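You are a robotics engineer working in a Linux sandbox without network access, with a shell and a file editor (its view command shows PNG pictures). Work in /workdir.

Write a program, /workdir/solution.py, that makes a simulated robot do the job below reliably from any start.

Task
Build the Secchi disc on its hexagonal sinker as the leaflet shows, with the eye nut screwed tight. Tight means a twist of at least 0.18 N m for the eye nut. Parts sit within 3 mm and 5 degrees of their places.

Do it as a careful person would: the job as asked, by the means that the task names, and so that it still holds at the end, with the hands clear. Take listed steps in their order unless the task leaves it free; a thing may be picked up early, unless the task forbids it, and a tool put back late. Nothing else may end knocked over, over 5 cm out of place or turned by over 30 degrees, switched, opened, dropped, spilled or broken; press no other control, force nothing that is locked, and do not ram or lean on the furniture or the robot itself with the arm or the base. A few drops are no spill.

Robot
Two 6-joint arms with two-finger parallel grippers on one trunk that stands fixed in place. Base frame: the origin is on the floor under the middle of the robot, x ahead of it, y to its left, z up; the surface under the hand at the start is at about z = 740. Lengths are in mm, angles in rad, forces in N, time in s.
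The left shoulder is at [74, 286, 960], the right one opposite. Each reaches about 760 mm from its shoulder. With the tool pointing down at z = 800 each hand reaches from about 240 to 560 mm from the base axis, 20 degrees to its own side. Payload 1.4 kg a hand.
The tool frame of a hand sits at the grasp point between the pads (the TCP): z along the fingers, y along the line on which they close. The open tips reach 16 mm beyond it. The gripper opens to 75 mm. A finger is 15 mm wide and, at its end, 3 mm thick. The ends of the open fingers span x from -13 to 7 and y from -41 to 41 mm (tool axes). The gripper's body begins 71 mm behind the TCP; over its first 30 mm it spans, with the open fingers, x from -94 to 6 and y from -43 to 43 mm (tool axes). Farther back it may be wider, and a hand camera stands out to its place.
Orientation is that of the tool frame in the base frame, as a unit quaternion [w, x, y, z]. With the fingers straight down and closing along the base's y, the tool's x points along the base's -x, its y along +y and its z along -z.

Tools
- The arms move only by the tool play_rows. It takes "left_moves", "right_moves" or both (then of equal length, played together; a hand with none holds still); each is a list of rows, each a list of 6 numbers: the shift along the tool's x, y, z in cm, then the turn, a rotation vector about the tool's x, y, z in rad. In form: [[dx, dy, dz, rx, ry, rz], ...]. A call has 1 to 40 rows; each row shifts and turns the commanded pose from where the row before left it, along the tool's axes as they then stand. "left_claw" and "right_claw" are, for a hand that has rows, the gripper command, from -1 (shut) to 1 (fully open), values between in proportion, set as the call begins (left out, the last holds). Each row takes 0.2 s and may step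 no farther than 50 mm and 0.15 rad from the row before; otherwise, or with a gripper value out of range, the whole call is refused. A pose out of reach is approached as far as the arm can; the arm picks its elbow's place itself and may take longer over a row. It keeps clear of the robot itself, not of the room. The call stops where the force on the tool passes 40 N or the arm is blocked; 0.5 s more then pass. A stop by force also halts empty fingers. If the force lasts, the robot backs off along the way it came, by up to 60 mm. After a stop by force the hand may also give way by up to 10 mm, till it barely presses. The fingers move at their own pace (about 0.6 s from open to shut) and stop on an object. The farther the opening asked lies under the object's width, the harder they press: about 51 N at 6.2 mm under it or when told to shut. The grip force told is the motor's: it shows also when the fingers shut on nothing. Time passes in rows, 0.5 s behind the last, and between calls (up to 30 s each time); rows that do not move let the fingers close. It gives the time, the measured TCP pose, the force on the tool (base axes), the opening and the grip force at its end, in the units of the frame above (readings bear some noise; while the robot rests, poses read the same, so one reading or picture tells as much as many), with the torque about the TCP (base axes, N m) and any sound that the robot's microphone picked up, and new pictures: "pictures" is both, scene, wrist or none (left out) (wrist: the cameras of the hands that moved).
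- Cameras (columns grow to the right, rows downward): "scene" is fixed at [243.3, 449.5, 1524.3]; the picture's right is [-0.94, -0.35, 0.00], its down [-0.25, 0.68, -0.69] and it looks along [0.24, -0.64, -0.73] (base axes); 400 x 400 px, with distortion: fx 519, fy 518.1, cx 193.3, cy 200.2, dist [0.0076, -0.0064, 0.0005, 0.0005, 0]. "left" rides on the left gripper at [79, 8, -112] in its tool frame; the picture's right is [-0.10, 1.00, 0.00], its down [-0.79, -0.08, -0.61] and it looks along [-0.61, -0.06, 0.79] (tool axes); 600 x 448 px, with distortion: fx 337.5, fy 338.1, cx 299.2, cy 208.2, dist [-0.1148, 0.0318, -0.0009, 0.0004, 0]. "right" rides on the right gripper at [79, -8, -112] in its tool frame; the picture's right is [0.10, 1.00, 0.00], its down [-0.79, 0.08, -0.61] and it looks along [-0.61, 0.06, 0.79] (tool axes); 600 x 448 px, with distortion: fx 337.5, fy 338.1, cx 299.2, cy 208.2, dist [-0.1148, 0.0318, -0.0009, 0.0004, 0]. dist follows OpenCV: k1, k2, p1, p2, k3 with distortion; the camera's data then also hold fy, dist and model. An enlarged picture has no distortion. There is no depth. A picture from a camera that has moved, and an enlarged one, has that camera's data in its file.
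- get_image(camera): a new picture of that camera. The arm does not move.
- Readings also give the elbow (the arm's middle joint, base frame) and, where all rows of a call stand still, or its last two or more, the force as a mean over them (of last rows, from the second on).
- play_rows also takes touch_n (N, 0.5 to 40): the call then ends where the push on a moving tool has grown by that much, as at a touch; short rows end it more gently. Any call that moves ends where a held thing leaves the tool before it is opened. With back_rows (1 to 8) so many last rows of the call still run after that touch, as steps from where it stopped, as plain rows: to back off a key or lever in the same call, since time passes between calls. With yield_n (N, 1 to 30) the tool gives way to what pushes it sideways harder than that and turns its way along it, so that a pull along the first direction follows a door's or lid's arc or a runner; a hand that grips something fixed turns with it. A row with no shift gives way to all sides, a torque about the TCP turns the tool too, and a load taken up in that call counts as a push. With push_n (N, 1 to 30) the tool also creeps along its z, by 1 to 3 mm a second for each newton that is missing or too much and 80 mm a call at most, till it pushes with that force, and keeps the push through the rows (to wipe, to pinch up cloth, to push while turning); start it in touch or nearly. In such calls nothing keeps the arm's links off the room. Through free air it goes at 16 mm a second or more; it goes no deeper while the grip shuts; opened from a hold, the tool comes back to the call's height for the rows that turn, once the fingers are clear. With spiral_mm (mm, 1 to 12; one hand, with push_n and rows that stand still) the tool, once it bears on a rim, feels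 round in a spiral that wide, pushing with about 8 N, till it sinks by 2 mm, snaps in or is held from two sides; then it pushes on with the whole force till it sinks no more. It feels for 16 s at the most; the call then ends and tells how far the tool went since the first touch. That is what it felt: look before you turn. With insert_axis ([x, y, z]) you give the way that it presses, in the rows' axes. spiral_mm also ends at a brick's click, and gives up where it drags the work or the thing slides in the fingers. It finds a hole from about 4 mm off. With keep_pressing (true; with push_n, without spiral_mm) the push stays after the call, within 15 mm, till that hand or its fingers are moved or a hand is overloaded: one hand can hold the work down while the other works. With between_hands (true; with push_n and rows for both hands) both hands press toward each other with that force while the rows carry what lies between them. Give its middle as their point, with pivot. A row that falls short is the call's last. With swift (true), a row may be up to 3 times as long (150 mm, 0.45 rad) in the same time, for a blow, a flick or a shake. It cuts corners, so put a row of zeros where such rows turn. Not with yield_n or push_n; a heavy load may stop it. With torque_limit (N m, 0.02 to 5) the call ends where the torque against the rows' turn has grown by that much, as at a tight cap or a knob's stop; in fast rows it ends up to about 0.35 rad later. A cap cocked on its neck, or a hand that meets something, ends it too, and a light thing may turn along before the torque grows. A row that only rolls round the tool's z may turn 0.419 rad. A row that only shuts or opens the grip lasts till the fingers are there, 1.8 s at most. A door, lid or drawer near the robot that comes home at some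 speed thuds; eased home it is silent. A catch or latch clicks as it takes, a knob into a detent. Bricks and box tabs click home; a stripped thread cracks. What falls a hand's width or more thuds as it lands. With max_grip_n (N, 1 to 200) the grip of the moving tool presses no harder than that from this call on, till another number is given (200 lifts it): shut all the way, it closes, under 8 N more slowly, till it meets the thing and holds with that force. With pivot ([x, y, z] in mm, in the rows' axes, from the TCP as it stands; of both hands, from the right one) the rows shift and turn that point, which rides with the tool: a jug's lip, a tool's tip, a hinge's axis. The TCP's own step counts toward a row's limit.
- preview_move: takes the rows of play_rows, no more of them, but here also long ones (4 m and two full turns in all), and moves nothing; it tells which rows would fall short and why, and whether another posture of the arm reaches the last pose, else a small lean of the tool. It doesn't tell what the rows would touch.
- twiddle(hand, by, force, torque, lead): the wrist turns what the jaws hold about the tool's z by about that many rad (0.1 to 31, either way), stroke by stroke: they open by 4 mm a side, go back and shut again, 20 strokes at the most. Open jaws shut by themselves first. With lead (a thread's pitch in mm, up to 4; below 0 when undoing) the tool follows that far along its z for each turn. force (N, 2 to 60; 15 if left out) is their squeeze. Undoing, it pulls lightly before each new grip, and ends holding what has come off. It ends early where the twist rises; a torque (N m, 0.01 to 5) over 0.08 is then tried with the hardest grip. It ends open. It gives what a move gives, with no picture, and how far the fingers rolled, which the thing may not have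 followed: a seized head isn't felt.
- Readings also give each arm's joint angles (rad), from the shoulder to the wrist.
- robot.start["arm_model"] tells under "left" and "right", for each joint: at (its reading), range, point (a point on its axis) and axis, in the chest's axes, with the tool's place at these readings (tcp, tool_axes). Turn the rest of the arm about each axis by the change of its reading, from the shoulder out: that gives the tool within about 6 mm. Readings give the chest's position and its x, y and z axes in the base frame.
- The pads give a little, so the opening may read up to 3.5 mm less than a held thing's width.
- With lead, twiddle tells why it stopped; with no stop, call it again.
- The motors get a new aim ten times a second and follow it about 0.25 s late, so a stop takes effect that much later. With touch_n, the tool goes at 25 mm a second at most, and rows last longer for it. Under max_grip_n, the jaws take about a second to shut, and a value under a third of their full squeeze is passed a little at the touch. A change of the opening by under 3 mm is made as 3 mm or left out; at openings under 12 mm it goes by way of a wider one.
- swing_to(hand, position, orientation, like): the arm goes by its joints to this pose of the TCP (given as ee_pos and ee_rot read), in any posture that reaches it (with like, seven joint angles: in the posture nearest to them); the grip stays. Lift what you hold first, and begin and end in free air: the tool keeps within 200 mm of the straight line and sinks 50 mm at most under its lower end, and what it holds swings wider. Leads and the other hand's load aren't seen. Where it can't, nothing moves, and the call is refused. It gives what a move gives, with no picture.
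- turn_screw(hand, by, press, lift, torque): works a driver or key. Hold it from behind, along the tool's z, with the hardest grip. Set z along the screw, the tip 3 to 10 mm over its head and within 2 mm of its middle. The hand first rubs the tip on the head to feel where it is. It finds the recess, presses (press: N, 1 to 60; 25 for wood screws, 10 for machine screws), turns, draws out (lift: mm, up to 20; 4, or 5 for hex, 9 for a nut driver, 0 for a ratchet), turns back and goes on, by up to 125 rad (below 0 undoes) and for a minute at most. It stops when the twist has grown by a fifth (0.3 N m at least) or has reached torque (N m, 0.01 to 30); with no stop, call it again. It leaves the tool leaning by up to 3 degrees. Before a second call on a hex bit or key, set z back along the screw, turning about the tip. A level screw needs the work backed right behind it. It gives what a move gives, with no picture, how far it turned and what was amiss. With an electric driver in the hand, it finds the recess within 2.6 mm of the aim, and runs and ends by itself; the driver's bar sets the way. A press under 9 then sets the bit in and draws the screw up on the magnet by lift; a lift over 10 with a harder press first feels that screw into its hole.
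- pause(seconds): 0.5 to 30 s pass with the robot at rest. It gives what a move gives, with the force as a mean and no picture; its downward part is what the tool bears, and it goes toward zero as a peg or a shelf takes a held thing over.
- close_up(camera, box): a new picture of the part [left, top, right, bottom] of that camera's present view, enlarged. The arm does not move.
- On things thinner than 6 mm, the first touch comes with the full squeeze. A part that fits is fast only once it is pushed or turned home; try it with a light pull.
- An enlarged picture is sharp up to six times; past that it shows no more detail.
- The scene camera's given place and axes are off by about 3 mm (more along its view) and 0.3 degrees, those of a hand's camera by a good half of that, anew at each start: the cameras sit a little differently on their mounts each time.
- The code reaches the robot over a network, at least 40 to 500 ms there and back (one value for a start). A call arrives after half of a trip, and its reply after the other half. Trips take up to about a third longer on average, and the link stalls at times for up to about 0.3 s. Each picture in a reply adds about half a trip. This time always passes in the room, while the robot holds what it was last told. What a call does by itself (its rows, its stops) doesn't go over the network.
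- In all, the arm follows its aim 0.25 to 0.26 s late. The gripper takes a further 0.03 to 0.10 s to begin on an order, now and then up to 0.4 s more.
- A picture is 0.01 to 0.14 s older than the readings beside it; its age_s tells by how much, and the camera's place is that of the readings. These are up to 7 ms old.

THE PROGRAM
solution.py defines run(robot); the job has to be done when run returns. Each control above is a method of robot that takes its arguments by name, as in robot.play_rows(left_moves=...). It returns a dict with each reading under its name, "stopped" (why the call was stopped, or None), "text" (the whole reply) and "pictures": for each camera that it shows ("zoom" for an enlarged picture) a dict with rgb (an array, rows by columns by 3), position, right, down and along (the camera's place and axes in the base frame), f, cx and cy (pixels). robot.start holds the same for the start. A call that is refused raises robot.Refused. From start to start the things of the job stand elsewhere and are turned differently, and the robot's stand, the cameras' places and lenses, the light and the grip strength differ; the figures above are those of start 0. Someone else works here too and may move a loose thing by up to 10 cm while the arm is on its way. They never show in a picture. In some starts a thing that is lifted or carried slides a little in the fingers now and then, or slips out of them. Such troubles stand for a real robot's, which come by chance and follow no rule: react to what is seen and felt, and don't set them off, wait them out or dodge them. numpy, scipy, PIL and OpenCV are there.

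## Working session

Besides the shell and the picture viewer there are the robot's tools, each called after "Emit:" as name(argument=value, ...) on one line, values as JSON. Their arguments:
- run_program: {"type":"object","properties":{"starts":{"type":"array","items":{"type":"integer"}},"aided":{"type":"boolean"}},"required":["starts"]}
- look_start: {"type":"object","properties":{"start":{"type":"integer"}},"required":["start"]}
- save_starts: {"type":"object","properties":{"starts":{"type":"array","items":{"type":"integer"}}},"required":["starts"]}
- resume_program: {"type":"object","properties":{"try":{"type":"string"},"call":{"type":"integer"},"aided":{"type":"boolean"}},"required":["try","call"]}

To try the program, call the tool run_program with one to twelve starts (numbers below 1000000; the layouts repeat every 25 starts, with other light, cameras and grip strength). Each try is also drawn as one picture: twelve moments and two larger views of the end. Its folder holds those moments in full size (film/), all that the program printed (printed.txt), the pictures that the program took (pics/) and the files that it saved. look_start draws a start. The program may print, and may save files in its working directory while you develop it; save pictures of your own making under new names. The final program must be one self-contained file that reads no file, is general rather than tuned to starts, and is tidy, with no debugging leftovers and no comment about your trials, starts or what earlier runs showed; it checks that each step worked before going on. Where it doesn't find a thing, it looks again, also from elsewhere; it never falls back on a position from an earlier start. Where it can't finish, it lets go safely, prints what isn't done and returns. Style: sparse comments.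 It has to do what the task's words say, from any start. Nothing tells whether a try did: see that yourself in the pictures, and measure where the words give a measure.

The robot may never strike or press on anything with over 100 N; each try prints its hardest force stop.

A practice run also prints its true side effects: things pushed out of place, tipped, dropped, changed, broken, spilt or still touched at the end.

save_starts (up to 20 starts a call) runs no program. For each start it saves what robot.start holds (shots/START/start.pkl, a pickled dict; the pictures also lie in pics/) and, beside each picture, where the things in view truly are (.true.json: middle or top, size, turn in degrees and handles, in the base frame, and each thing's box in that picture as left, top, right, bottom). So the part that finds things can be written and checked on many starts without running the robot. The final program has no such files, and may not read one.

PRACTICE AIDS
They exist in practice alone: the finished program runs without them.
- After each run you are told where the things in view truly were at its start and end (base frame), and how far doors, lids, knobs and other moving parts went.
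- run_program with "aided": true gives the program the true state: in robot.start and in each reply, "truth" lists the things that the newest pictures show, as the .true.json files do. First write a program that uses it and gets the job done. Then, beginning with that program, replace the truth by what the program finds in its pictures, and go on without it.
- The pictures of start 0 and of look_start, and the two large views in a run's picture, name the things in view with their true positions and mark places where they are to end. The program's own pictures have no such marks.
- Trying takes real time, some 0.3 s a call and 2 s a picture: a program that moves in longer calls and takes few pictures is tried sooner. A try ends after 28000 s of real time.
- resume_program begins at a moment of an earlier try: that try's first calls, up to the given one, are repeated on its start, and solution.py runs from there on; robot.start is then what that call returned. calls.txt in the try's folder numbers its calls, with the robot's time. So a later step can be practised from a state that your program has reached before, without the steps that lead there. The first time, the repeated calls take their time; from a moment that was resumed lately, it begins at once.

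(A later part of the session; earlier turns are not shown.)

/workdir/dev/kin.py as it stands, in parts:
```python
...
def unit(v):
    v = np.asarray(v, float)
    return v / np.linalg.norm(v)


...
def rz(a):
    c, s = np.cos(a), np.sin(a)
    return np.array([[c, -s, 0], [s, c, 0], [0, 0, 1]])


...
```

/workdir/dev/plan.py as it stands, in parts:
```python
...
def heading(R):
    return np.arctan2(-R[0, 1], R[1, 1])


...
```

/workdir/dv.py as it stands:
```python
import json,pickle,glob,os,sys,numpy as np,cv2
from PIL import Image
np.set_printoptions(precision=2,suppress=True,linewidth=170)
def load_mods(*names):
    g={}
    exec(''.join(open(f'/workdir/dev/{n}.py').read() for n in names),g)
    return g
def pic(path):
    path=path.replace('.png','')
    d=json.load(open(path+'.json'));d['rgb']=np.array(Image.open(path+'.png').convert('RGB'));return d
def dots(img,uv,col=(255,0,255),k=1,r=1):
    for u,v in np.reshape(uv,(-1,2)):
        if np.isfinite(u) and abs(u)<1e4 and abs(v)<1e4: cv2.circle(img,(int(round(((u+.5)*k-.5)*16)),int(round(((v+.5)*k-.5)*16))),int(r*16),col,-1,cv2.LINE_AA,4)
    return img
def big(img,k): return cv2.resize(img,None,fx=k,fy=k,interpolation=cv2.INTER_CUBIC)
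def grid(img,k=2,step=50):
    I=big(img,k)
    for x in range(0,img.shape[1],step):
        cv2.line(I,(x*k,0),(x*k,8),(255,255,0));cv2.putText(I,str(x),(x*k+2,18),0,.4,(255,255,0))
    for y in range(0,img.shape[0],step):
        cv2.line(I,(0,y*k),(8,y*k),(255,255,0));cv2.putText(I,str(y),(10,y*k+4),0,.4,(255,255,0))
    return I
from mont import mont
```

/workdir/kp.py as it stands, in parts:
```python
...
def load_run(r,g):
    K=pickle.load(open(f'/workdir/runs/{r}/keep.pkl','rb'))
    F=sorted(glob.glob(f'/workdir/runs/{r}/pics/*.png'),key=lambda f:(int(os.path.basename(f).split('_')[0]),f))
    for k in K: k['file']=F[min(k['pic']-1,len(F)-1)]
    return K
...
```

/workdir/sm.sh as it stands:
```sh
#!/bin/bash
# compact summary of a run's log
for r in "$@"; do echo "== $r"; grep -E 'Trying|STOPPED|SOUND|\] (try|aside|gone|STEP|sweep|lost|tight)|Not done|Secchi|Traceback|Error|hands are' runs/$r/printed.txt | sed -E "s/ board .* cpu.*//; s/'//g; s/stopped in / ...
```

```bash
cd /workdir; N=70 ./sm.sh 020_start128 020_start129 020_start136 020_start158
```

```text
== 020_start128
[17] STEP []
[54] try [0. 0.] [-0.35 0.18] [-0.2 -0.46 87.34]
[69] try [ 1.68 -1.09] [ 2.01 -0.56] [ 3.59 -2.25 88.17]
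[82] try [-1.68 1.09] [-1.39 1.66] [-1.43 1.28 76.81]
[97] STEP [cushion]
[125] aside eye nut [-163.96 -79.56 0.61] [-0.82 0.52 -0.24] [0.99 0.38 0.48] ERR [ 1.4 -0.9 0.2] yaw -126.0 tilt 104
[129] STEP [cushion]
[178] try [0. 0.] [-0.12 0.46] [ 0.76 0.5 82.62]
[197] try [-1.97 0.36] [-1.88 0.9 ] [ 0.22 -0.41 85.34]
[218] try [ 2.46 -0.45] [ 2.14 -0.37] [ 2. -0.01 78.63]
[232] STEP [cushion, disc]
[267] try [0. 0.] [0.46 0.4 ] [ 1.13 -0.35 80.26]
[279] STEP [cushion, disc, cushion]
[319] try [0. 0.] [0.83 0.48] [ 0.15 -0.09 79.59]
[329] STEP [4]
[374] aside eye nut [-191.64 -48.13 58.11] [0.23 0.39 0.89] [-0.85 7.2 33.88] ERR [-0.2 -0.7 2.3] yaw 133.0 tilt 28
[377] gone eye nut ERR [54.8 55.3 51.3] yaw 125.0 tilt 104
[380] STEP [4]
[405] aside eye nut [-165.05 94.4 1.31] [-0.73 -0.64 -0.24] [-0.03 -0.6 -0.5 ] ERR [-1.3 -0.4 -1.1] yaw 138.0 tilt 104
[409] STEP [4]
[445] aside eye nut [-189.38 38.82 62.23] [ 0.15 -0.32 0.94] [ 1.49 -5.98 38.76] ERR [-0.4 0.9 2.1] yaw -131.0 tilt 20
[448] gone eye nut ERR [ 60.9 -51.4 56.7] yaw -137.0 tilt 104
[449] STEP [4]
[483] aside eye nut [-163.99 -78.96 -0.32] [-0.83 0.51 -0.25] [0.9 0.91 0.61] ERR [ 1.4 -0.3 -0.7] yaw -124.0 tilt 104
[487] STEP [4]
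[532] aside eye nut [-186.37 -42.5 75.74] [0.17 0.43 0.89] [ 4.52 12.72 51.67] ERR [0.5 1.7 2. ] yaw 135.0 tilt 29
[535] gone eye nut ERR [63.5 3.7 69. ] yaw 54.0 tilt 104
[538] STEP [4]
[565] aside eye nut [-165.66 -56.05 0.96] [-0.82 0.51 -0.24] [-0.64 -1.04 -0.82] ERR [-0.3 0.6 -0.5] yaw 53.0 tilt 103
[569] STEP [4]
[614] aside eye nut [-184.44 -47.62 74.36] [0.23 0.33 0.92] [ 6.27 7.37 49.97] ERR [-0.9 0.3 2.4] yaw -49.0 tilt 24
[618] STEP [4]
[660] try [0. 0.] [0.05 0.56] [ 3.31 -4.12 82.11]
[667] STEP [4, eye nut]
[667] sweep left [ 6.45 0.45 0.62 -1.78]
[835] STEP [4]
[835] STEP [4, eye nut]
The Secchi disc is built and its eye nut is tight.
== 020_start129
[20] STEP []
[64] try [0. 0.] [-0.17 0.04] [ 1.25 0.92 90.39]
[76] try [-1.3 -0.75] [-1.26 -0.56] [-1.53 -0.89 89.75]
[93] try [ 1.36 -0.37] [ 1.42 -0.12] [ 2.11 0.77 87.84]
[106] try [-0.75 1.3 ] [-1.44 1.23] [ 0.08 1.82 87.81]
[122] try [-0.12 -1.8 ] [-0.12 -1.28] [-1.84 -1.5 87.61]
[137] try [2.79 2.17] [2.26 2.2 ] [ 4.77 2.56 87.79]
[151] try [-3.53 -0.87] [-4.2 -1.06] [-1.98 -1.46 86.93]
[166] try [ 1.43 -1.49] [ 1.78 -1.47] [ 1.76 -0.06 88.29]
[187] try [-2.3 0.99] [-2.11 1.31] [-1.1 1.13 87.33]
[208] try [-2.97 -2.86] [-3.07 -3.42] [-1.56 -1.49 83.62]
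[223] try [1.86 2.79] [2.17 3.62] [ 3.59 4.37 87.71]
[240] try [3.78 0.44] [3.55 0.59] [ 4.76 1.28 89.37]
Trying again: the cushion does not find the stud
[242] STEP []
[250] aside cushion [-165.61 -5.74 -4.86] [0. 0. 1.] [-0.58 -0.69 -0.84] ERR [-0.6 -1.7 -0.9] yaw -138.0 tilt 0
[254] STEP []
[288] try [0. 0.] [-0.57 0.75] [-0.06 -0.27 87.07]
[308] try [1.7 1.05] [2.01 1.28] [ 3.12 1.87 87.84]
[324] try [-1.7 -1.05] [-1.63 -0.89] [ 0.04 -0.86 85.16]
[338] try [-2.55 -1.58] [-2.28 -1.65] [-1.38 -1.1 79.39]
[354] STEP [cushion]
[395] try [0. 0.] [-0.51 0.4 ] [-0.14 0.7 78.83]
[409] STEP [cushion, disc]
[448] try [0. 0.] [-0.95 0.14] [-1.01 -0.96 87.35]
[466] try [1.27 0.8 ] [1. 1.42] [ 2.13 0.3 88.28]
[481] try [-1.96 -0.64] [-2.15 0.05] [-1.72 -0.64 82.92]
[503] try [0.74 1.64] [0.92 1.37] [ 1.44 1.33 87.69]
[517] try [ 0.38 -1.54] [ 0.11 -1.57] [ 1.08 -1.11 87.31]
[532] try [-2.7 -2.29] [-2.4 -2.53] [-1.58 -2.23 86.34]
[553] try [-1.06 1.69] [-0.96 1.72] [-0.12 3.61 87.24]
[570] try [3.39 2.13] [3.19 2.4 ] [ 3.34 1.77 87.96]
[586] try [-3.5 -1.02] [-3.8 -1.07] [-3.07 0. 86.47]
[606] try [ 2.33 -0.89] [ 2.38 -0.13] [ 3.98 0.2 87.62]
[621] try [-1.06 1.69] [-1.85 1.69] [ 0.61 2.29 87.59]
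[636] try [ 0.48 -2.65] [ 0.39 -3.08] [-1.11 -2.35 87.54]
Trying again: the cushion does not find the stud
[638] STEP [cushion, disc]
[646] aside cushion [-166.43 -5.69 -2.61] [0. 0.01 1. ] [-1.4 -0.62 0.62] ERR [-2.4 -1.7 -0.6] yaw 82.0 tilt 0
[650] STEP [cushion, disc]
[689] try [0. 0.] [-0.13 -0.16] [ 0.82 1.37 87.68]
[703] try [-1.27 -0.8 ] [-1.18 -0.33] [-2.78 -1.29 86.48]
[725] try [ 1.38 -0.31] [1.18 0.27] [ 3.58 2. 90.47]
[741] try [-0.31 -1.38] [-0.36 -1.15] [-0.68 -1.05 87.55]
[762] try [-0.8 1.27] [-1.32 1.51] [-0.68 2.49 88.11]
[778] try [2.23 0.22] [2.87 0. ] [ 1.41 1.73 88.06]
[798] try [-2. -2.45] [-1.68 -2.31] [-2.38 -2.4 79.02]
[810] STEP [cushion, disc, cushion]
[843] try [0. 0.] [ 0.03 -0.14] [ 0.76 -0.32 79. ]
[853] STEP [4]
[879] aside eye nut [ -38.14 -305. 0.46] [-0.02 -0.97 -0.24] [1.78 0.01 0.43] ERR [ 0. 0.3 -2. ] yaw -4.0 tilt 103
[883] STEP [4]
[909] aside eye nut [ -40.29 -304.81 -2.3 ] [-0.87 -0.42 -0.24] [-0.25 0.18 -1.46] ERR [ 1.4 -0.1 -2.7] yaw -65.0 tilt 103
[913] STEP [4]
[941] aside eye nut [ -39.95 -355.76 25.77] [-0.1 -0.29 0.95] [ 0.04 -0.69 0.51] ERR [-1.3 -0.9 -0.4] yaw -15.0 tilt 19
[946] STEP [4]
[988] try [0. 0.] [-0.14 -0.75] [-0.51 0.19 82.99]
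[994] STEP [4, eye nut]
[994] sweep right [ 6.39 0.45 1.72 -0.56]
[1158] STEP [4]
[1158] STEP [4, eye nut]
The Secchi disc is built and its eye nut is tight.
== 020_start136
[17] STEP []
[59] try [0. 0.] [ 0.27 -0.93] [ 0.94 0.45 79.78]
[74] STEP [cushion]
[100] aside cushion [ -40.8 -155.52 4.04] [0.01 0. 1. ] [-0.71 -0.46 0.08] ERR [ 0.2 1.5 -1. ] yaw -86.0 tilt 1
[104] STEP [cushion]
[145] try [0. 0.] [-0.75 -0.03] [ 0.24 -0.22 80.62]
[157] STEP [cushion, disc]
[215] try [0. 0.] [0.12 0.93] [-0.03 -0.72 86.31]
[230] try [1.59 1.21] [2.19 0.88] [ 2.17 2.25 88.45]
[247] try [-1.89 -0.81] [-1.88 -1.22] [-1.09 0.22 86.73]
[264] try [-1.69 -1.91] [-1.21 -2.11] [-2.24 -1.47 80.06]
[275] STEP [cushion, disc, cushion]
[330] try [0. 0.] [0.59 0.1 ] [-0.01 -0.58 80.62]
[342] STEP [4]
[368] aside eye nut [ 34.45 -279.73 1.41] [-0.32 0.91 -0.25] [-0.54 0.33 -0.56] ERR [-0.5 1.3 0. ] yaw -168.0 tilt 105
[373] STEP [4]
[406] aside eye nut [ 11.27 -302.98 26.47] [0.03 0.17 0.98] [1.21 1.87 1.44] ERR [ 0. -0.1 1.1] yaw 175.0 tilt 10
[410] STEP [4]
[455] try [0. 0.] [ 0.08 -0.05] [ 0.24 0.79 84.36]
[461] STEP [4, eye nut]
[461] sweep left [ 6.45 0.45 0.64 -1.76]
[700] STEP [4]
[700] STEP [4, eye nut]
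The Secchi disc is built and its eye nut is tight.
== 020_start158
[18] STEP []
[65] try [0. 0.] [-0.74 0.44] [ 0.02 -0.05 79.08]
[80] STEP [cushion]
[122] try [0. 0.] [-0.6 -0.41] [-0.48 0.51 80.31]
[136] STEP [cushion, disc]
[167] try [0. 0.] [ 0.24 -0.49] [-0.92 0.26 80.79]
[179] STEP [cushion, disc, cushion]
[212] try [0. 0.] [ 0.57 -0.19] [-0.67 -0.67 78.84]
[221] STEP [4]
[248] aside eye nut [ -89.62 -304.41 24.78] [-0.02 0.11 0.99] [0.35 0.55 0.53] ERR [0.5 0.9 0.3] yaw -169.0 tilt 7
[252] STEP [4]
[291] try [0. 0.] [-0.41 0.5 ] [ 0.08 0.2 82.97]
[298] STEP [4, eye nut]
[298] sweep right [ 6.45 0.45 1.59 -0.81]
[449] STEP [4]
[449] STEP [4, eye nut]
The Secchi disc is built and its eye nut is tight.
```

View /workdir/runs/020_start129/film.png

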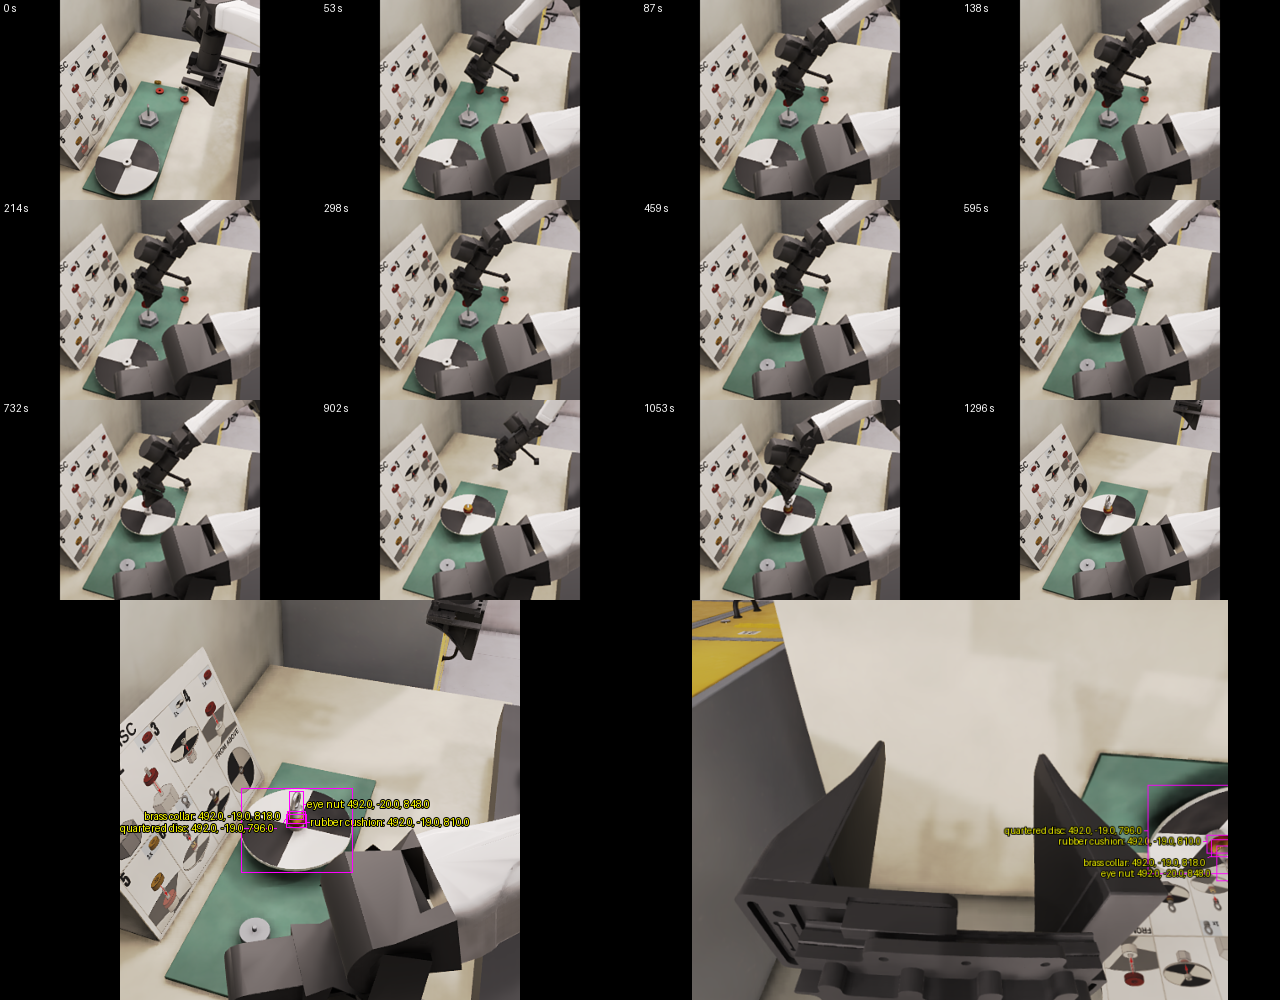

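```bash
cd /workdir; awk -F'[][]' '($2>=352 && $2<=378) || ($2>=515 && $2<=533)' runs/020_start128/printed.txt | sed -E 's/ +/ /g' | cut -c1-170 | head -60
```

```text
[353] cal left 0 0.0 [ 0.01 -0.23 -0.07] [ 2.21 -0.07 1.93] [1.68 1.94 1.76] 0.66 37.79515036282081
[364] down [-187.25 -42.82 58.46] [0. 0. 0.] [-0.7 1.7 -0.5] 5.0 33.2
[365] down [-187.25 -42.82 58.46] [0. 0. 0.] [ 0.7 2.6 -0.6] 10.0 33.2
[366] down [-187.11 -42.23 54.32] [ 0.1 -0.5 -3.03] [-0.5 1.6 1.2] 10.9 33.2
[367] down [-186.83 -43.1 48.11] [-0.1 0.4 -3.99] [ 0.1 -4.2 -1. ] 9.7 33.2
[368] down [-186.71 -43.32 40.91] [-0.2 0.6 -3.97] [0.1 0.9 1.2] 7.5 33.2
[369] down [-184.9 -43.03 37.03] [-1.92 -3.85 -6.85] [-0.7 2.3 -0.6] 8.6 33.2
[370] down [-184.82 -43.07 30.99] [-2.02 -3.85 -7.51] [-1.8 2.3 -1. ] 7.5 33.2
[371] down [-184.52 -44.48 29.89] [0. 0. 0.] [-1. 2. -0.8] 11.3 33.2
[372] down [-184.3 -45.57 26.1 ] [-1.1 0.5 -1.98] [ 1.7 -4.5 -1.4] 11.6 33.2
[373] down [-184.18 -45.19 25.64] [-0.6 0.5 -6.2] [-0.6 1.4 1.3] 14.1 33.2
[374] aside eye nut [-191.64 -48.13 58.11] [0.23 0.39 0.89] [-0.85 7.2 33.88] ERR [-0.2 -0.7 2.3] yaw 133.0 tilt 28
[377] cal left 0 0.0 [-0.04 0.04 0.08] [ 1.07 -0.32 0.4 ] [0.81 1.95 1.06] 0.95 62.518112465636435
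[377] gone eye nut ERR [54.8 55.3 51.3] yaw 125.0 tilt 104
[378] measure eye nut 0.08 108 [-190.66 -54.55 -1.16] [ 0.98 -0.02 -0.18] 89.0 ERR [50.9 51.6 -1. ] yaw 125.0 tilt 104
[522] down [-183.42 -45.01 63.28] [-2.44 -3.32 -6.79] [ 0.4 1.7 -0.5] 5.0 33.8
[523] down [-183.42 -45.01 63.28] [0. 0. 0.] [ 0.1 2.2 -0.5] 10.0 33.8
[524] down [-183.44 -44.46 57.06] [-0.1 -0.7 -0.49] [ 0.9 3.1 -0.1] 8.8 33.8
[525] down [-183.13 -45.44 50.98] [-0.6 0.1 -1.19] [-1.6 6.9 2. ] 7.7 33.8
[526] down [-183.16 -45.42 51.09] [-3.24 -3.03 -8.07] [-0.3 0.9 0.7] 12.8 33.8
[527] down [-183.3 -44.71 42.19] [-2.54 -3.43 -5.84] [ 0.7 -1.2 -1.4] 8.9 33.8
[528] down [-183.36 -45.25 37.68] [-2.84 -3.13 -8.01] [-2. 2.2 -0.3] 9.4 33.8
[529] down [-183.22 -45.4 34.24] [ -2.54 -2.73 -11.29] [-1.1 4.9 0.8] 11.0 33.8
[530] down [-183.16 -45.5 30.88] [ -2.54 -2.63 -14.59] [ 1.5 -2.9 -1.9] 12.6 33.8
[531] down [-183.11 -45.72 27.17] [ -3.04 -2.73 -17.47] [-0.3 2. -0.7] 13.8 33.8
[532] aside eye nut [-186.37 -42.5 75.74] [0.17 0.43 0.89] [ 4.52 12.72 51.67] ERR [0.5 1.7 2. ] yaw 135.0 tilt 29
```

```bash
cd /workdir; awk -F'[][]' '($2>=40 && $2<=345)' runs/020_start129/printed.txt | grep -E 'held|try|gap' | sed -E 's/ +/ /g; s/yaw.*//' | cut -c1-170 | head -50
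```

```text
[43] held cushion 0.99 57 [ 2.75 -0.19 14.44] [-0.51 0. -0.86] 30.8 [ -6.41 2.84 110.67] ERR [-1.4 -0.2 0.7] 
[48] held cushion 0.99 58 [ 3.49 -0.22 14.93] [-0.53 0.01 -0.85] 30.8 [-0.94 0.54 93.13] ERR [-0.9 -0.5 1.1] 
[55] held cushion 0.98 58 [ 3.39 -0.21 15.02] [-0.53 0. -0.85] 30.8 [-0.17 0.03 94.87] ERR [-1.2 0. 0.9] 
[64] held cushion 0.98 58 [ 3.35 -0.2 15.11] [-0.54 0. -0.84] 30.8 [ 1.22 0.91 94.39] ERR [-0.8 -0.1 1.4] 
[64] try [0. 0.] [-0.17 0.04] [ 1.25 0.92 90.39]
[67] held cushion 0.98 58 [ 3.48 -0.25 14.86] [-0.53 0.01 -0.84] 30.8 [-1.27 -0.54 95.39] ERR [-1.3 -0.5 1.4] 
[76] held cushion 0.98 58 [ 3.47 -0.24 14.88] [-0.53 0.01 -0.85] 30.8 [-1.53 -0.89 93.75] ERR [-0.5 -0.9 0.7] 
[76] try [-1.3 -0.75] [-1.26 -0.56] [-1.53 -0.89 89.75]
[85] held cushion 0.98 58 [ 3.43 -0.23 14.94] [-0.53 0. -0.85] 30.8 [ 1.43 -0.14 93.45] ERR [-1.6 -0.1 0.5] 
[93] held cushion 0.97 58 [ 3.42 -0.23 14.94] [-0.54 0. -0.84] 30.8 [ 2.09 0.77 91.84] ERR [-0.9 -0.2 0.8] 
[93] try [ 1.36 -0.37] [ 1.42 -0.12] [ 2.11 0.77 87.84]
[98] held cushion 0.97 58 [ 3.43 -0.22 14.97] [-0.54 0.01 -0.84] 30.8 [-1.43 1.25 92.34] ERR [-1.4 -0.8 1.3] 
[106] held cushion 0.98 58 [ 3.41 -0.23 14.98] [-0.54 0.01 -0.84] 30.8 [ 0.05 1.79 91.81] ERR [-1. -1.2 0.8] 
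[106] try [-0.75 1.3 ] [-1.44 1.23] [ 0.08 1.82 87.81]
[112] held cushion 0.98 58 [ 3.38 -0.21 15.07] [-0.54 0. -0.84] 30.8 [-0.12 -1.28 95.29] ERR [-1.1 -0.3 0.3] 
[122] held cushion 0.98 58 [ 3.45 -0.22 14.92] [-0.54 0.01 -0.84] 30.8 [-1.84 -1.49 91.61] ERR [-0.8 -0.5 0.6] 
[122] try [-0.12 -1.8 ] [-0.12 -1.28] [-1.84 -1.5 87.61]
[129] held cushion 0.98 58 [ 3.36 -0.21 15.07] [-0.54 0. -0.84] 30.8 [ 2.26 2.21 93.19] ERR [-1.7 -0.8 0.2] 
[137] held cushion 0.98 57 [ 3.33 -0.2 15.16] [-0.54 0. -0.84] 30.8 [ 4.75 2.55 91.79] ERR [-0.2 -1.5 0.8] 
[137] try [2.79 2.17] [2.26 2.2 ] [ 4.77 2.56 87.79]
[142] held cushion 0.98 57 [ 3.42 -0.21 14.99] [-0.54 0.01 -0.84] 30.8 [-4.21 -1.03 92.94] ERR [-1.2 -0. 0.9] 
[151] held cushion 0.98 57 [ 3.46 -0.24 14.91] [-0.54 0.01 -0.84] 30.8 [-2.01 -1.46 90.93] ERR [-1. -1.5 0.9] 
[151] try [-3.53 -0.87] [-4.2 -1.06] [-1.98 -1.46 86.93]
[157] held cushion 0.98 57 [ 3.38 -0.22 15.09] [-0.54 0. -0.84] 30.8 [ 1.79 -1.48 94.88] ERR [-1.2 -0.5 0.9] 
[166] held cushion 0.98 57 [ 3.36 -0.2 15.04] [-0.54 0. -0.84] 30.8 [ 1.75 -0.06 92.29] ERR [-1.2 -0.1 0.3] 
[166] try [ 1.43 -1.49] [ 1.78 -1.47] [ 1.76 -0.06 88.29]
[178] held cushion 0.97 57 [ 3.35 -0.21 15.06] [-0.54 0. -0.84] 30.8 [-2.14 1.3 95.84] ERR [-1.1 -0.7 0.8] 
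[187] held cushion 0.98 57 [ 3.38 -0.22 14.93] [-0.54 0.01 -0.84] 30.8 [-1.14 1.12 91.33] ERR [-1.1 -0.9 1.3] 
[187] try [-2.3 0.99] [-2.11 1.31] [-1.1 1.13 87.33]
[198] held cushion 0.98 57 [ 3.41 -0.23 14.88] [-0.54 0. -0.84] 30.8 [-3.07 -3.42 94.14] ERR [-2.1 -0.4 1.1] 
[208] held cushion 0.99 57 [ 3.51 -0.25 14.73] [-0.54 0.01 -0.84] 30.8 [-1.56 -1.49 87.62] ERR [-1.6 -1.5 0.6] 
[208] try [-2.97 -2.86] [-3.07 -3.42] [-1.56 -1.49 83.62]
[214] held cushion 0.97 58 [ 3.34 -0.21 15.03] [-0.54 0. -0.84] 30.8 [ 2.17 3.6 95.07] ERR [-1.8 -0.4 1.1] 
[223] held cushion 0.98 57 [ 3.35 -0.22 15.03] [-0.54 0.01 -0.84] 30.8 [ 3.58 4.37 91.71] ERR [-0.4 -0.6 0.7] 
[223] try [1.86 2.79] [2.17 3.62] [ 3.59 4.37 87.71]
[231] held cushion 0.98 57 [ 3.34 -0.21 15.05] [-0.55 0. -0.84] 30.8 [ 3.55 0.58 94.09] ERR [-1.4 -0.4 1.1] 
[240] held cushion 0.99 57 [ 3.31 -0.21 15.11] [-0.55 0. -0.84] 30.8 [ 4.76 1.27 93.37] ERR [-1.2 -0.7 0.4] 
[240] try [3.78 0.44] [3.55 0.59] [ 4.76 1.28 89.37]
[268] gap 30.8 16.5 [-0.63 -0.17 -1.04] [-3.5 -2.7 1.8]
[270] held cushion 0.96 58 [ 3.13 -0.22 12.81] [-0.5 0.01 -0.87] 30.8 [-167.01 -6.93 36.43] ERR [-1. -1.9 1.4] 
[274] held cushion 0.98 58 [ 3.19 -0.23 12.74] [-0.5 0.01 -0.86] 30.8 [ 0.02 8.49 111.89] ERR [-1. -0.5 0.9] 
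[280] held cushion 0.98 58 [ 3.35 -0.27 12.49] [-0.5 0.01 -0.86] 30.8 [-0.58 0.75 92.47] ERR [-1.6 -1.2 1.5] 
[288] held cushion 0.99 58 [ 3.37 -0.27 12.44] [-0.5 0.01 -0.86] 30.8 [-0.07 -0.28 91.07] ERR [-1.1 -1.3 1.1] 
[288] try [0. 0.] [-0.57 0.75] [-0.06 -0.27 87.07]
[299] held cushion 0.99 58 [ 3.35 -0.25 12.48] [-0.5 0.01 -0.86] 30.8 [ 2. 1.29 93.98] ERR [-2. -1.7 1. ] 
[308] held cushion 0.99 58 [ 3.34 -0.25 12.48] [-0.51 0.01 -0.86] 30.8 [ 3.08 1.85 91.84] ERR [-1.9 -1.2 0.8] 
[308] try [1.7 1.05] [2.01 1.28] [ 3.12 1.87 87.84]
[314] held cushion 1.0 58 [ 3.35 -0.26 12.47] [-0.51 0.01 -0.86] 30.8 [-1.63 -0.89 94.75] ERR [-1.6 -0.9 0.8] 
[324] held cushion 0.99 58 [ 3.35 -0.26 12.48] [-0.51 0.01 -0.86] 30.8 [ 0.04 -0.85 89.16] ERR [-1. -1.8 1.2] 
[324] try [-1.7 -1.05] [-1.63 -0.89] [ 0.04 -0.86 85.16]
```

```bash
cd /workdir; cat > ht2.py <<'E'
from kp import *
import types
g=load_mods('kin','cam','fit','shapes','parts','arm','bench','plan','job');globals().update(g)
def rows(r):
    for k in load_run(r,g):
        if k['tag']=='held' and k['true'] is not None and k['name'] in('cushion','collar') and np.linalg.norm(k['ft'][:2])<12: yield k
if __name__=='__main__':
  for r in sys.argv[1:]:
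    G=[];last=-99
    for k in rows(r):
        if k['n']-last>24 or G[-1][0]['name']!=k['name']: G.append([])
        G[-1].append(k);last=k['n']
    for ks in G:
        E=np.array([(k['ft']-k['true'][0])@rz(heading(k['arm'][1])) for k in ks]);k=ks[0];ray=unit(k['ft']-k['t'])@rz(heading(k['arm'][1]))
        print(r[-3:],k['n'],k['name'][:3],len(ks),'gap %.1f'%k['arm'][2],'err',E.mean(0),'along %.1f'%(E.mean(0)@ray),'ray',ray,'inhand',(k['ft']-k['arm'][0])@k['arm'][1])
E
python3 ht2.py $(cd runs; ls -d 019* 020*)
```

```text
126 41 cus 6 gap 30.8 err [-1.09  0.9   0.56] along -1.2 ray [ 0.87  0.04 -0.49] inhand [ 2.36 -2.25 12.13]
126 370 cus 9 gap 31.1 err [-2.3  -0.18  1.29] along -2.6 ray [ 0.86  0.05 -0.51] inhand [ 5.08 -0.07 13.19]
126 452 col 4 gap 28.0 err [-0.16  0.17 -0.03] along -0.1 ray [ 0.87  0.05 -0.49] inhand [ 2.53 -0.67 13.88]
130 43 cus 3 gap 30.8 err [-1.53  0.49  1.19] along -1.9 ray [ 0.92 -0.04 -0.39] inhand [ 4.16 -0.1  13.91]
130 192 cus 3 gap 31.3 err [-0.13  0.52  0.81] along -0.5 ray [ 0.92 -0.04 -0.4 ] inhand [ 5.87 -0.1  14.  ]
130 237 col 6 gap 29.0 err [-0.81  0.55  0.37] along -0.9 ray [ 0.96  0.04 -0.28] inhand [ 3.72 -0.52 12.76]
131 49 cus 4 gap 31.6 err [ 1.28  0.41 -0.22] along 1.3 ray [ 0.88  0.05 -0.48] inhand [ 1.37 -1.37 15.38]
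131 214 cus 3 gap 32.0 err [ 1.86  0.99 -0.61] along 2.0 ray [ 0.95  0.05 -0.29] inhand [ 3.07  0.01 15.98]
131 266 col 3 gap 28.9 err [-0.14  1.05 -0.25] along 0.1 ray [ 0.85  0.05 -0.52] inhand [ 3.88 -0.12 14.8 ]
131 363 col 1 gap 27.9 err [0.39 2.92 0.54] along 0.2 ray [ 0.87  0.05 -0.49] inhand [ 3.89  1.62 13.48]
131 397 cus 1 gap 30.9 err [-1.61 -0.7   0.58] along -1.7 ray [ 0.86  0.06 -0.5 ] inhand [ 2.4  -1.13 13.89]
131 586 cus 5 gap 30.9 err [-1.75  1.03  1.04] along -2.0 ray [ 0.87  0.06 -0.49] inhand [ 4.69  0.1  12.82]
131 653 col 3 gap 27.9 err [-0.07  0.44  0.3 ] along -0.2 ray [ 0.88  0.05 -0.48] inhand [ 2.26 -0.07 13.28]
133 71 cus 7 gap 31.3 err [-0.49  0.13  0.74] along -0.8 ray [ 0.87  0.05 -0.49] inhand [ 4.16 -1.27 13.49]
133 208 cus 3 gap 31.6 err [0.72 0.35 0.88] along 0.2 ray [ 0.85  0.06 -0.52] inhand [ 2.28  0.71 14.2 ]
133 256 col 4 gap 27.8 err [ 0.92  0.54 -0.28] along 1.0 ray [ 0.86  0.06 -0.51] inhand [ 3.82  0.55 15.61]
133 608 col 1 gap 27.8 err [0.49 1.05 0.05] along 0.5 ray [ 0.87  0.07 -0.49] inhand [ 2.    0.11 13.97]
133 639 cus 1 gap 33.1 err [0.53 1.4  0.94] along 0.1 ray [ 0.86  0.07 -0.5 ] inhand [ 1.99  1.4  16.19]
133 771 cus 5 gap 31.9 err [0.77 1.14 0.6 ] along 0.4 ray [ 0.86  0.07 -0.51] inhand [ 2.78  0.73 14.95]
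133 835 col 5 gap 27.5 err [1.52 0.81 0.03] along 1.3 ray [ 0.86  0.06 -0.51] inhand [ 3.7  -0.13 16.34]
137 39 cus 3 gap 31.5 err [ 0.27  0.37 -0.01] along 0.3 ray [ 0.96  0.05 -0.27] inhand [ 3.86  0.39 14.55]
137 197 cus 3 gap 31.9 err [ 1.19 -0.24  0.15] along 1.1 ray [ 0.96  0.05 -0.28] inhand [ 2.43  0.19 14.  ]
137 243 col 3 gap 28.9 err [ 1.02  0.18 -0.21] along 1.0 ray [ 0.85 -0.06 -0.53] inhand [ 2.32 -0.64 15.16]
148 39 cus 12 gap 30.8 err [-2.12  0.43  0.43] along -2.1 ray [ 0.96  0.05 -0.27] inhand [ 6.04  0.59 11.49]
148 254 cus 3 gap 32.4 err [ 2.56 -0.26 -0.23] along 2.5 ray [ 0.96  0.06 -0.28] inhand [ 3.7   0.15 15.99]
148 304 col 3 gap 28.5 err [-0.11 -0.1  -0.09] along -0.1 ray [ 0.95  0.06 -0.31] inhand [ 4.22  0.05 13.89]
128 40 cus 7 gap 30.8 err [-1.74  0.11  1.15] along -2.1 ray [ 0.86 -0.05 -0.5 ] inhand [ 3.57  0.17 12.54]
128 256 cus 3 gap 32.1 err [ 1.51  0.14 -0.73] along 1.7 ray [ 0.86 -0.06 -0.51] inhand [ 1.58 -0.06 15.68]
128 301 col 3 gap 28.1 err [ 1.33  0.65 -0.79] along 1.6 ray [ 0.91  0.05 -0.41] inhand [ 2.47  0.17 14.52]
129 43 cus 26 gap 30.8 err [-1.3   0.07  0.84] along -1.5 ray [ 0.88  0.07 -0.47] inhand [ 2.75 -0.19 14.44]
129 274 cus 9 gap 30.8 err [-1.82 -0.24  0.95] along -2.1 ray [ 0.88  0.07 -0.47] inhand [ 3.19 -0.23 12.74]
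129 431 cus 26 gap 31.3 err [-1.87 -0.42  0.78] along -2.0 ray [ 0.88  0.07 -0.47] inhand [ 1.86 -0.18 13.47]
129 671 cus 15 gap 30.8 err [-3.12 -0.5   0.87] along -3.2 ray [ 0.93  0.07 -0.36] inhand [ 4.83 -0.22 11.84]
129 833 col 3 gap 28.4 err [ 0.24 -0.68 -0.7 ] along 0.5 ray [ 0.84  0.07 -0.53] inhand [ 2.5   0.02 14.03]
136 40 cus 3 gap 32.0 err [ 1.18  0.56 -0.72] along 1.3 ray [ 0.86 -0.06 -0.5 ] inhand [ 1.67  0.06 15.17]
136 179 cus 11 gap 30.8 err [-1.64 -0.05  1.03] along -1.9 ray [ 0.93  0.07 -0.36] inhand [ 4.65 -0.01 11.58]
136 301 col 4 gap 28.6 err [-0.3   0.08  0.37] along -0.4 ray [ 0.86  0.07 -0.5 ] inhand [ 2.32  0.28 12.02]
158 49 cus 3 gap 31.4 err [0.1  0.29 0.4 ] along -0.1 ray [ 0.87  0.05 -0.49] inhand [ 3.15  0.24 14.2 ]
158 157 cus 3 gap 31.4 err [-0.05  0.46  1.05] along -0.5 ray [ 0.87  0.07 -0.49] inhand [ 2.41  0.2  13.39]
158 201 col 3 gap 27.8 err [0.22 0.41 0.64] along -0.1 ray [ 0.87  0.06 -0.49] inhand [ 2.06  0.33 12.81]
```

```bash
cd /workdir; python3 kp.py 020_start129 40 41 43 64 208 819 820 821 822 843; awk -F'[][]' '($2>=329 && $2<=353)' runs/020_start128/printed.txt | grep -v down | sed -E 's/ +/ /g' | cut -c1-170
```

```text
[329] measure collar 0.69 84 [-0.58 0.18 70.54] [-0.01 -0.01 1. ] -0.0 ERR [-0.6 1.2 0.5] yaw -67.0 tilt 0
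[329] STEP ['cushion', 'disc', 'cushion', 'collar'] board [492.0, 80.0, 757.0] -90.0 cpu 16
[329] grasp eye nut left 26.6 [-169.71 -73.43 9.87] 0.03 0.75 49.5
[329] travel right [-241.98 -458.31 231.84] 84.5 1
[331] travel left [-169.71 -73.43 54.87] 28.1 2
[334] cal left 0 0.0 [ 0.02 0.04 -0. ] [-0.32 -0.81 0.34] [0.97 1.16 0.92] 0.71 127.31390095054044
[335] measure eye nut 0.88 122 [-165.51 -78.69 -0.62] [-0.81 0.55 -0.23] -125.7 ERR [ 0.7 -0.3 -0.1] yaw -125.0 tilt 104
[335] grasp eye nut left 26.3 [-169.36 -73.1 9.92] 0.03 0.75 49.5
[338] cal left 0 0.0 [-0.02 -0.08 0.02] [ 0.04 -0.01 0.06] [0.64 0.67 0.49] 0.57 125.63475691798021
[338] cal left 1 0.0 [-0.02 -0.08 0.02] [ 0.04 -0. 0.06] [0.64 0.67 0.49] 0.57 125.63503613137644
[338] cal left 1 1.0 [-0.06 0.03 1.95] [19.34 4.36 0.17] [30.04 30.04 0.49] 0.22 107.0452631783389
[339] measure eye nut 0.83 117 [-165.45 -78.67 -0.67] [-0.81 0.55 -0.23] -125.5 ERR [ 0.8 -0.2 -0.2] yaw -125.0 tilt 104
[339] miss [ 0.73 -0.38 -14.84] [-0.2 1.3 1.3]
[345] measure eye nut 0.81 115 [-165.11 -78.29 -0.62] [-0.81 0.54 -0.24] -125.3 ERR [ 1.1 0.2 -0.1] yaw -125.0 tilt 104
[345] miss [-1.25 0.63 -0.43] [-1.2 0.2 2.3]
[346] gap 33.5 25.8 [-0.6 -0.73 -0.41] [-1. 0.3 1.3]
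[349] held eye nut 0.86 90 [ 2.38 0.23 11.31] [ 0.83 -0.32 -0.45] 33.2 [-166.09 -77.59 43.43] ERR [1.3 1. 0.8] yaw -123.0 tilt 103
[349] travel left [-197.01 -61.15 62.05] 17.5 3
[353] cal left 0 0.0 [ 0.01 -0.23 -0.07] [ 2.21 -0.07 1.93] [1.68 1.94 1.76] 0.66 37.79515036282081
```

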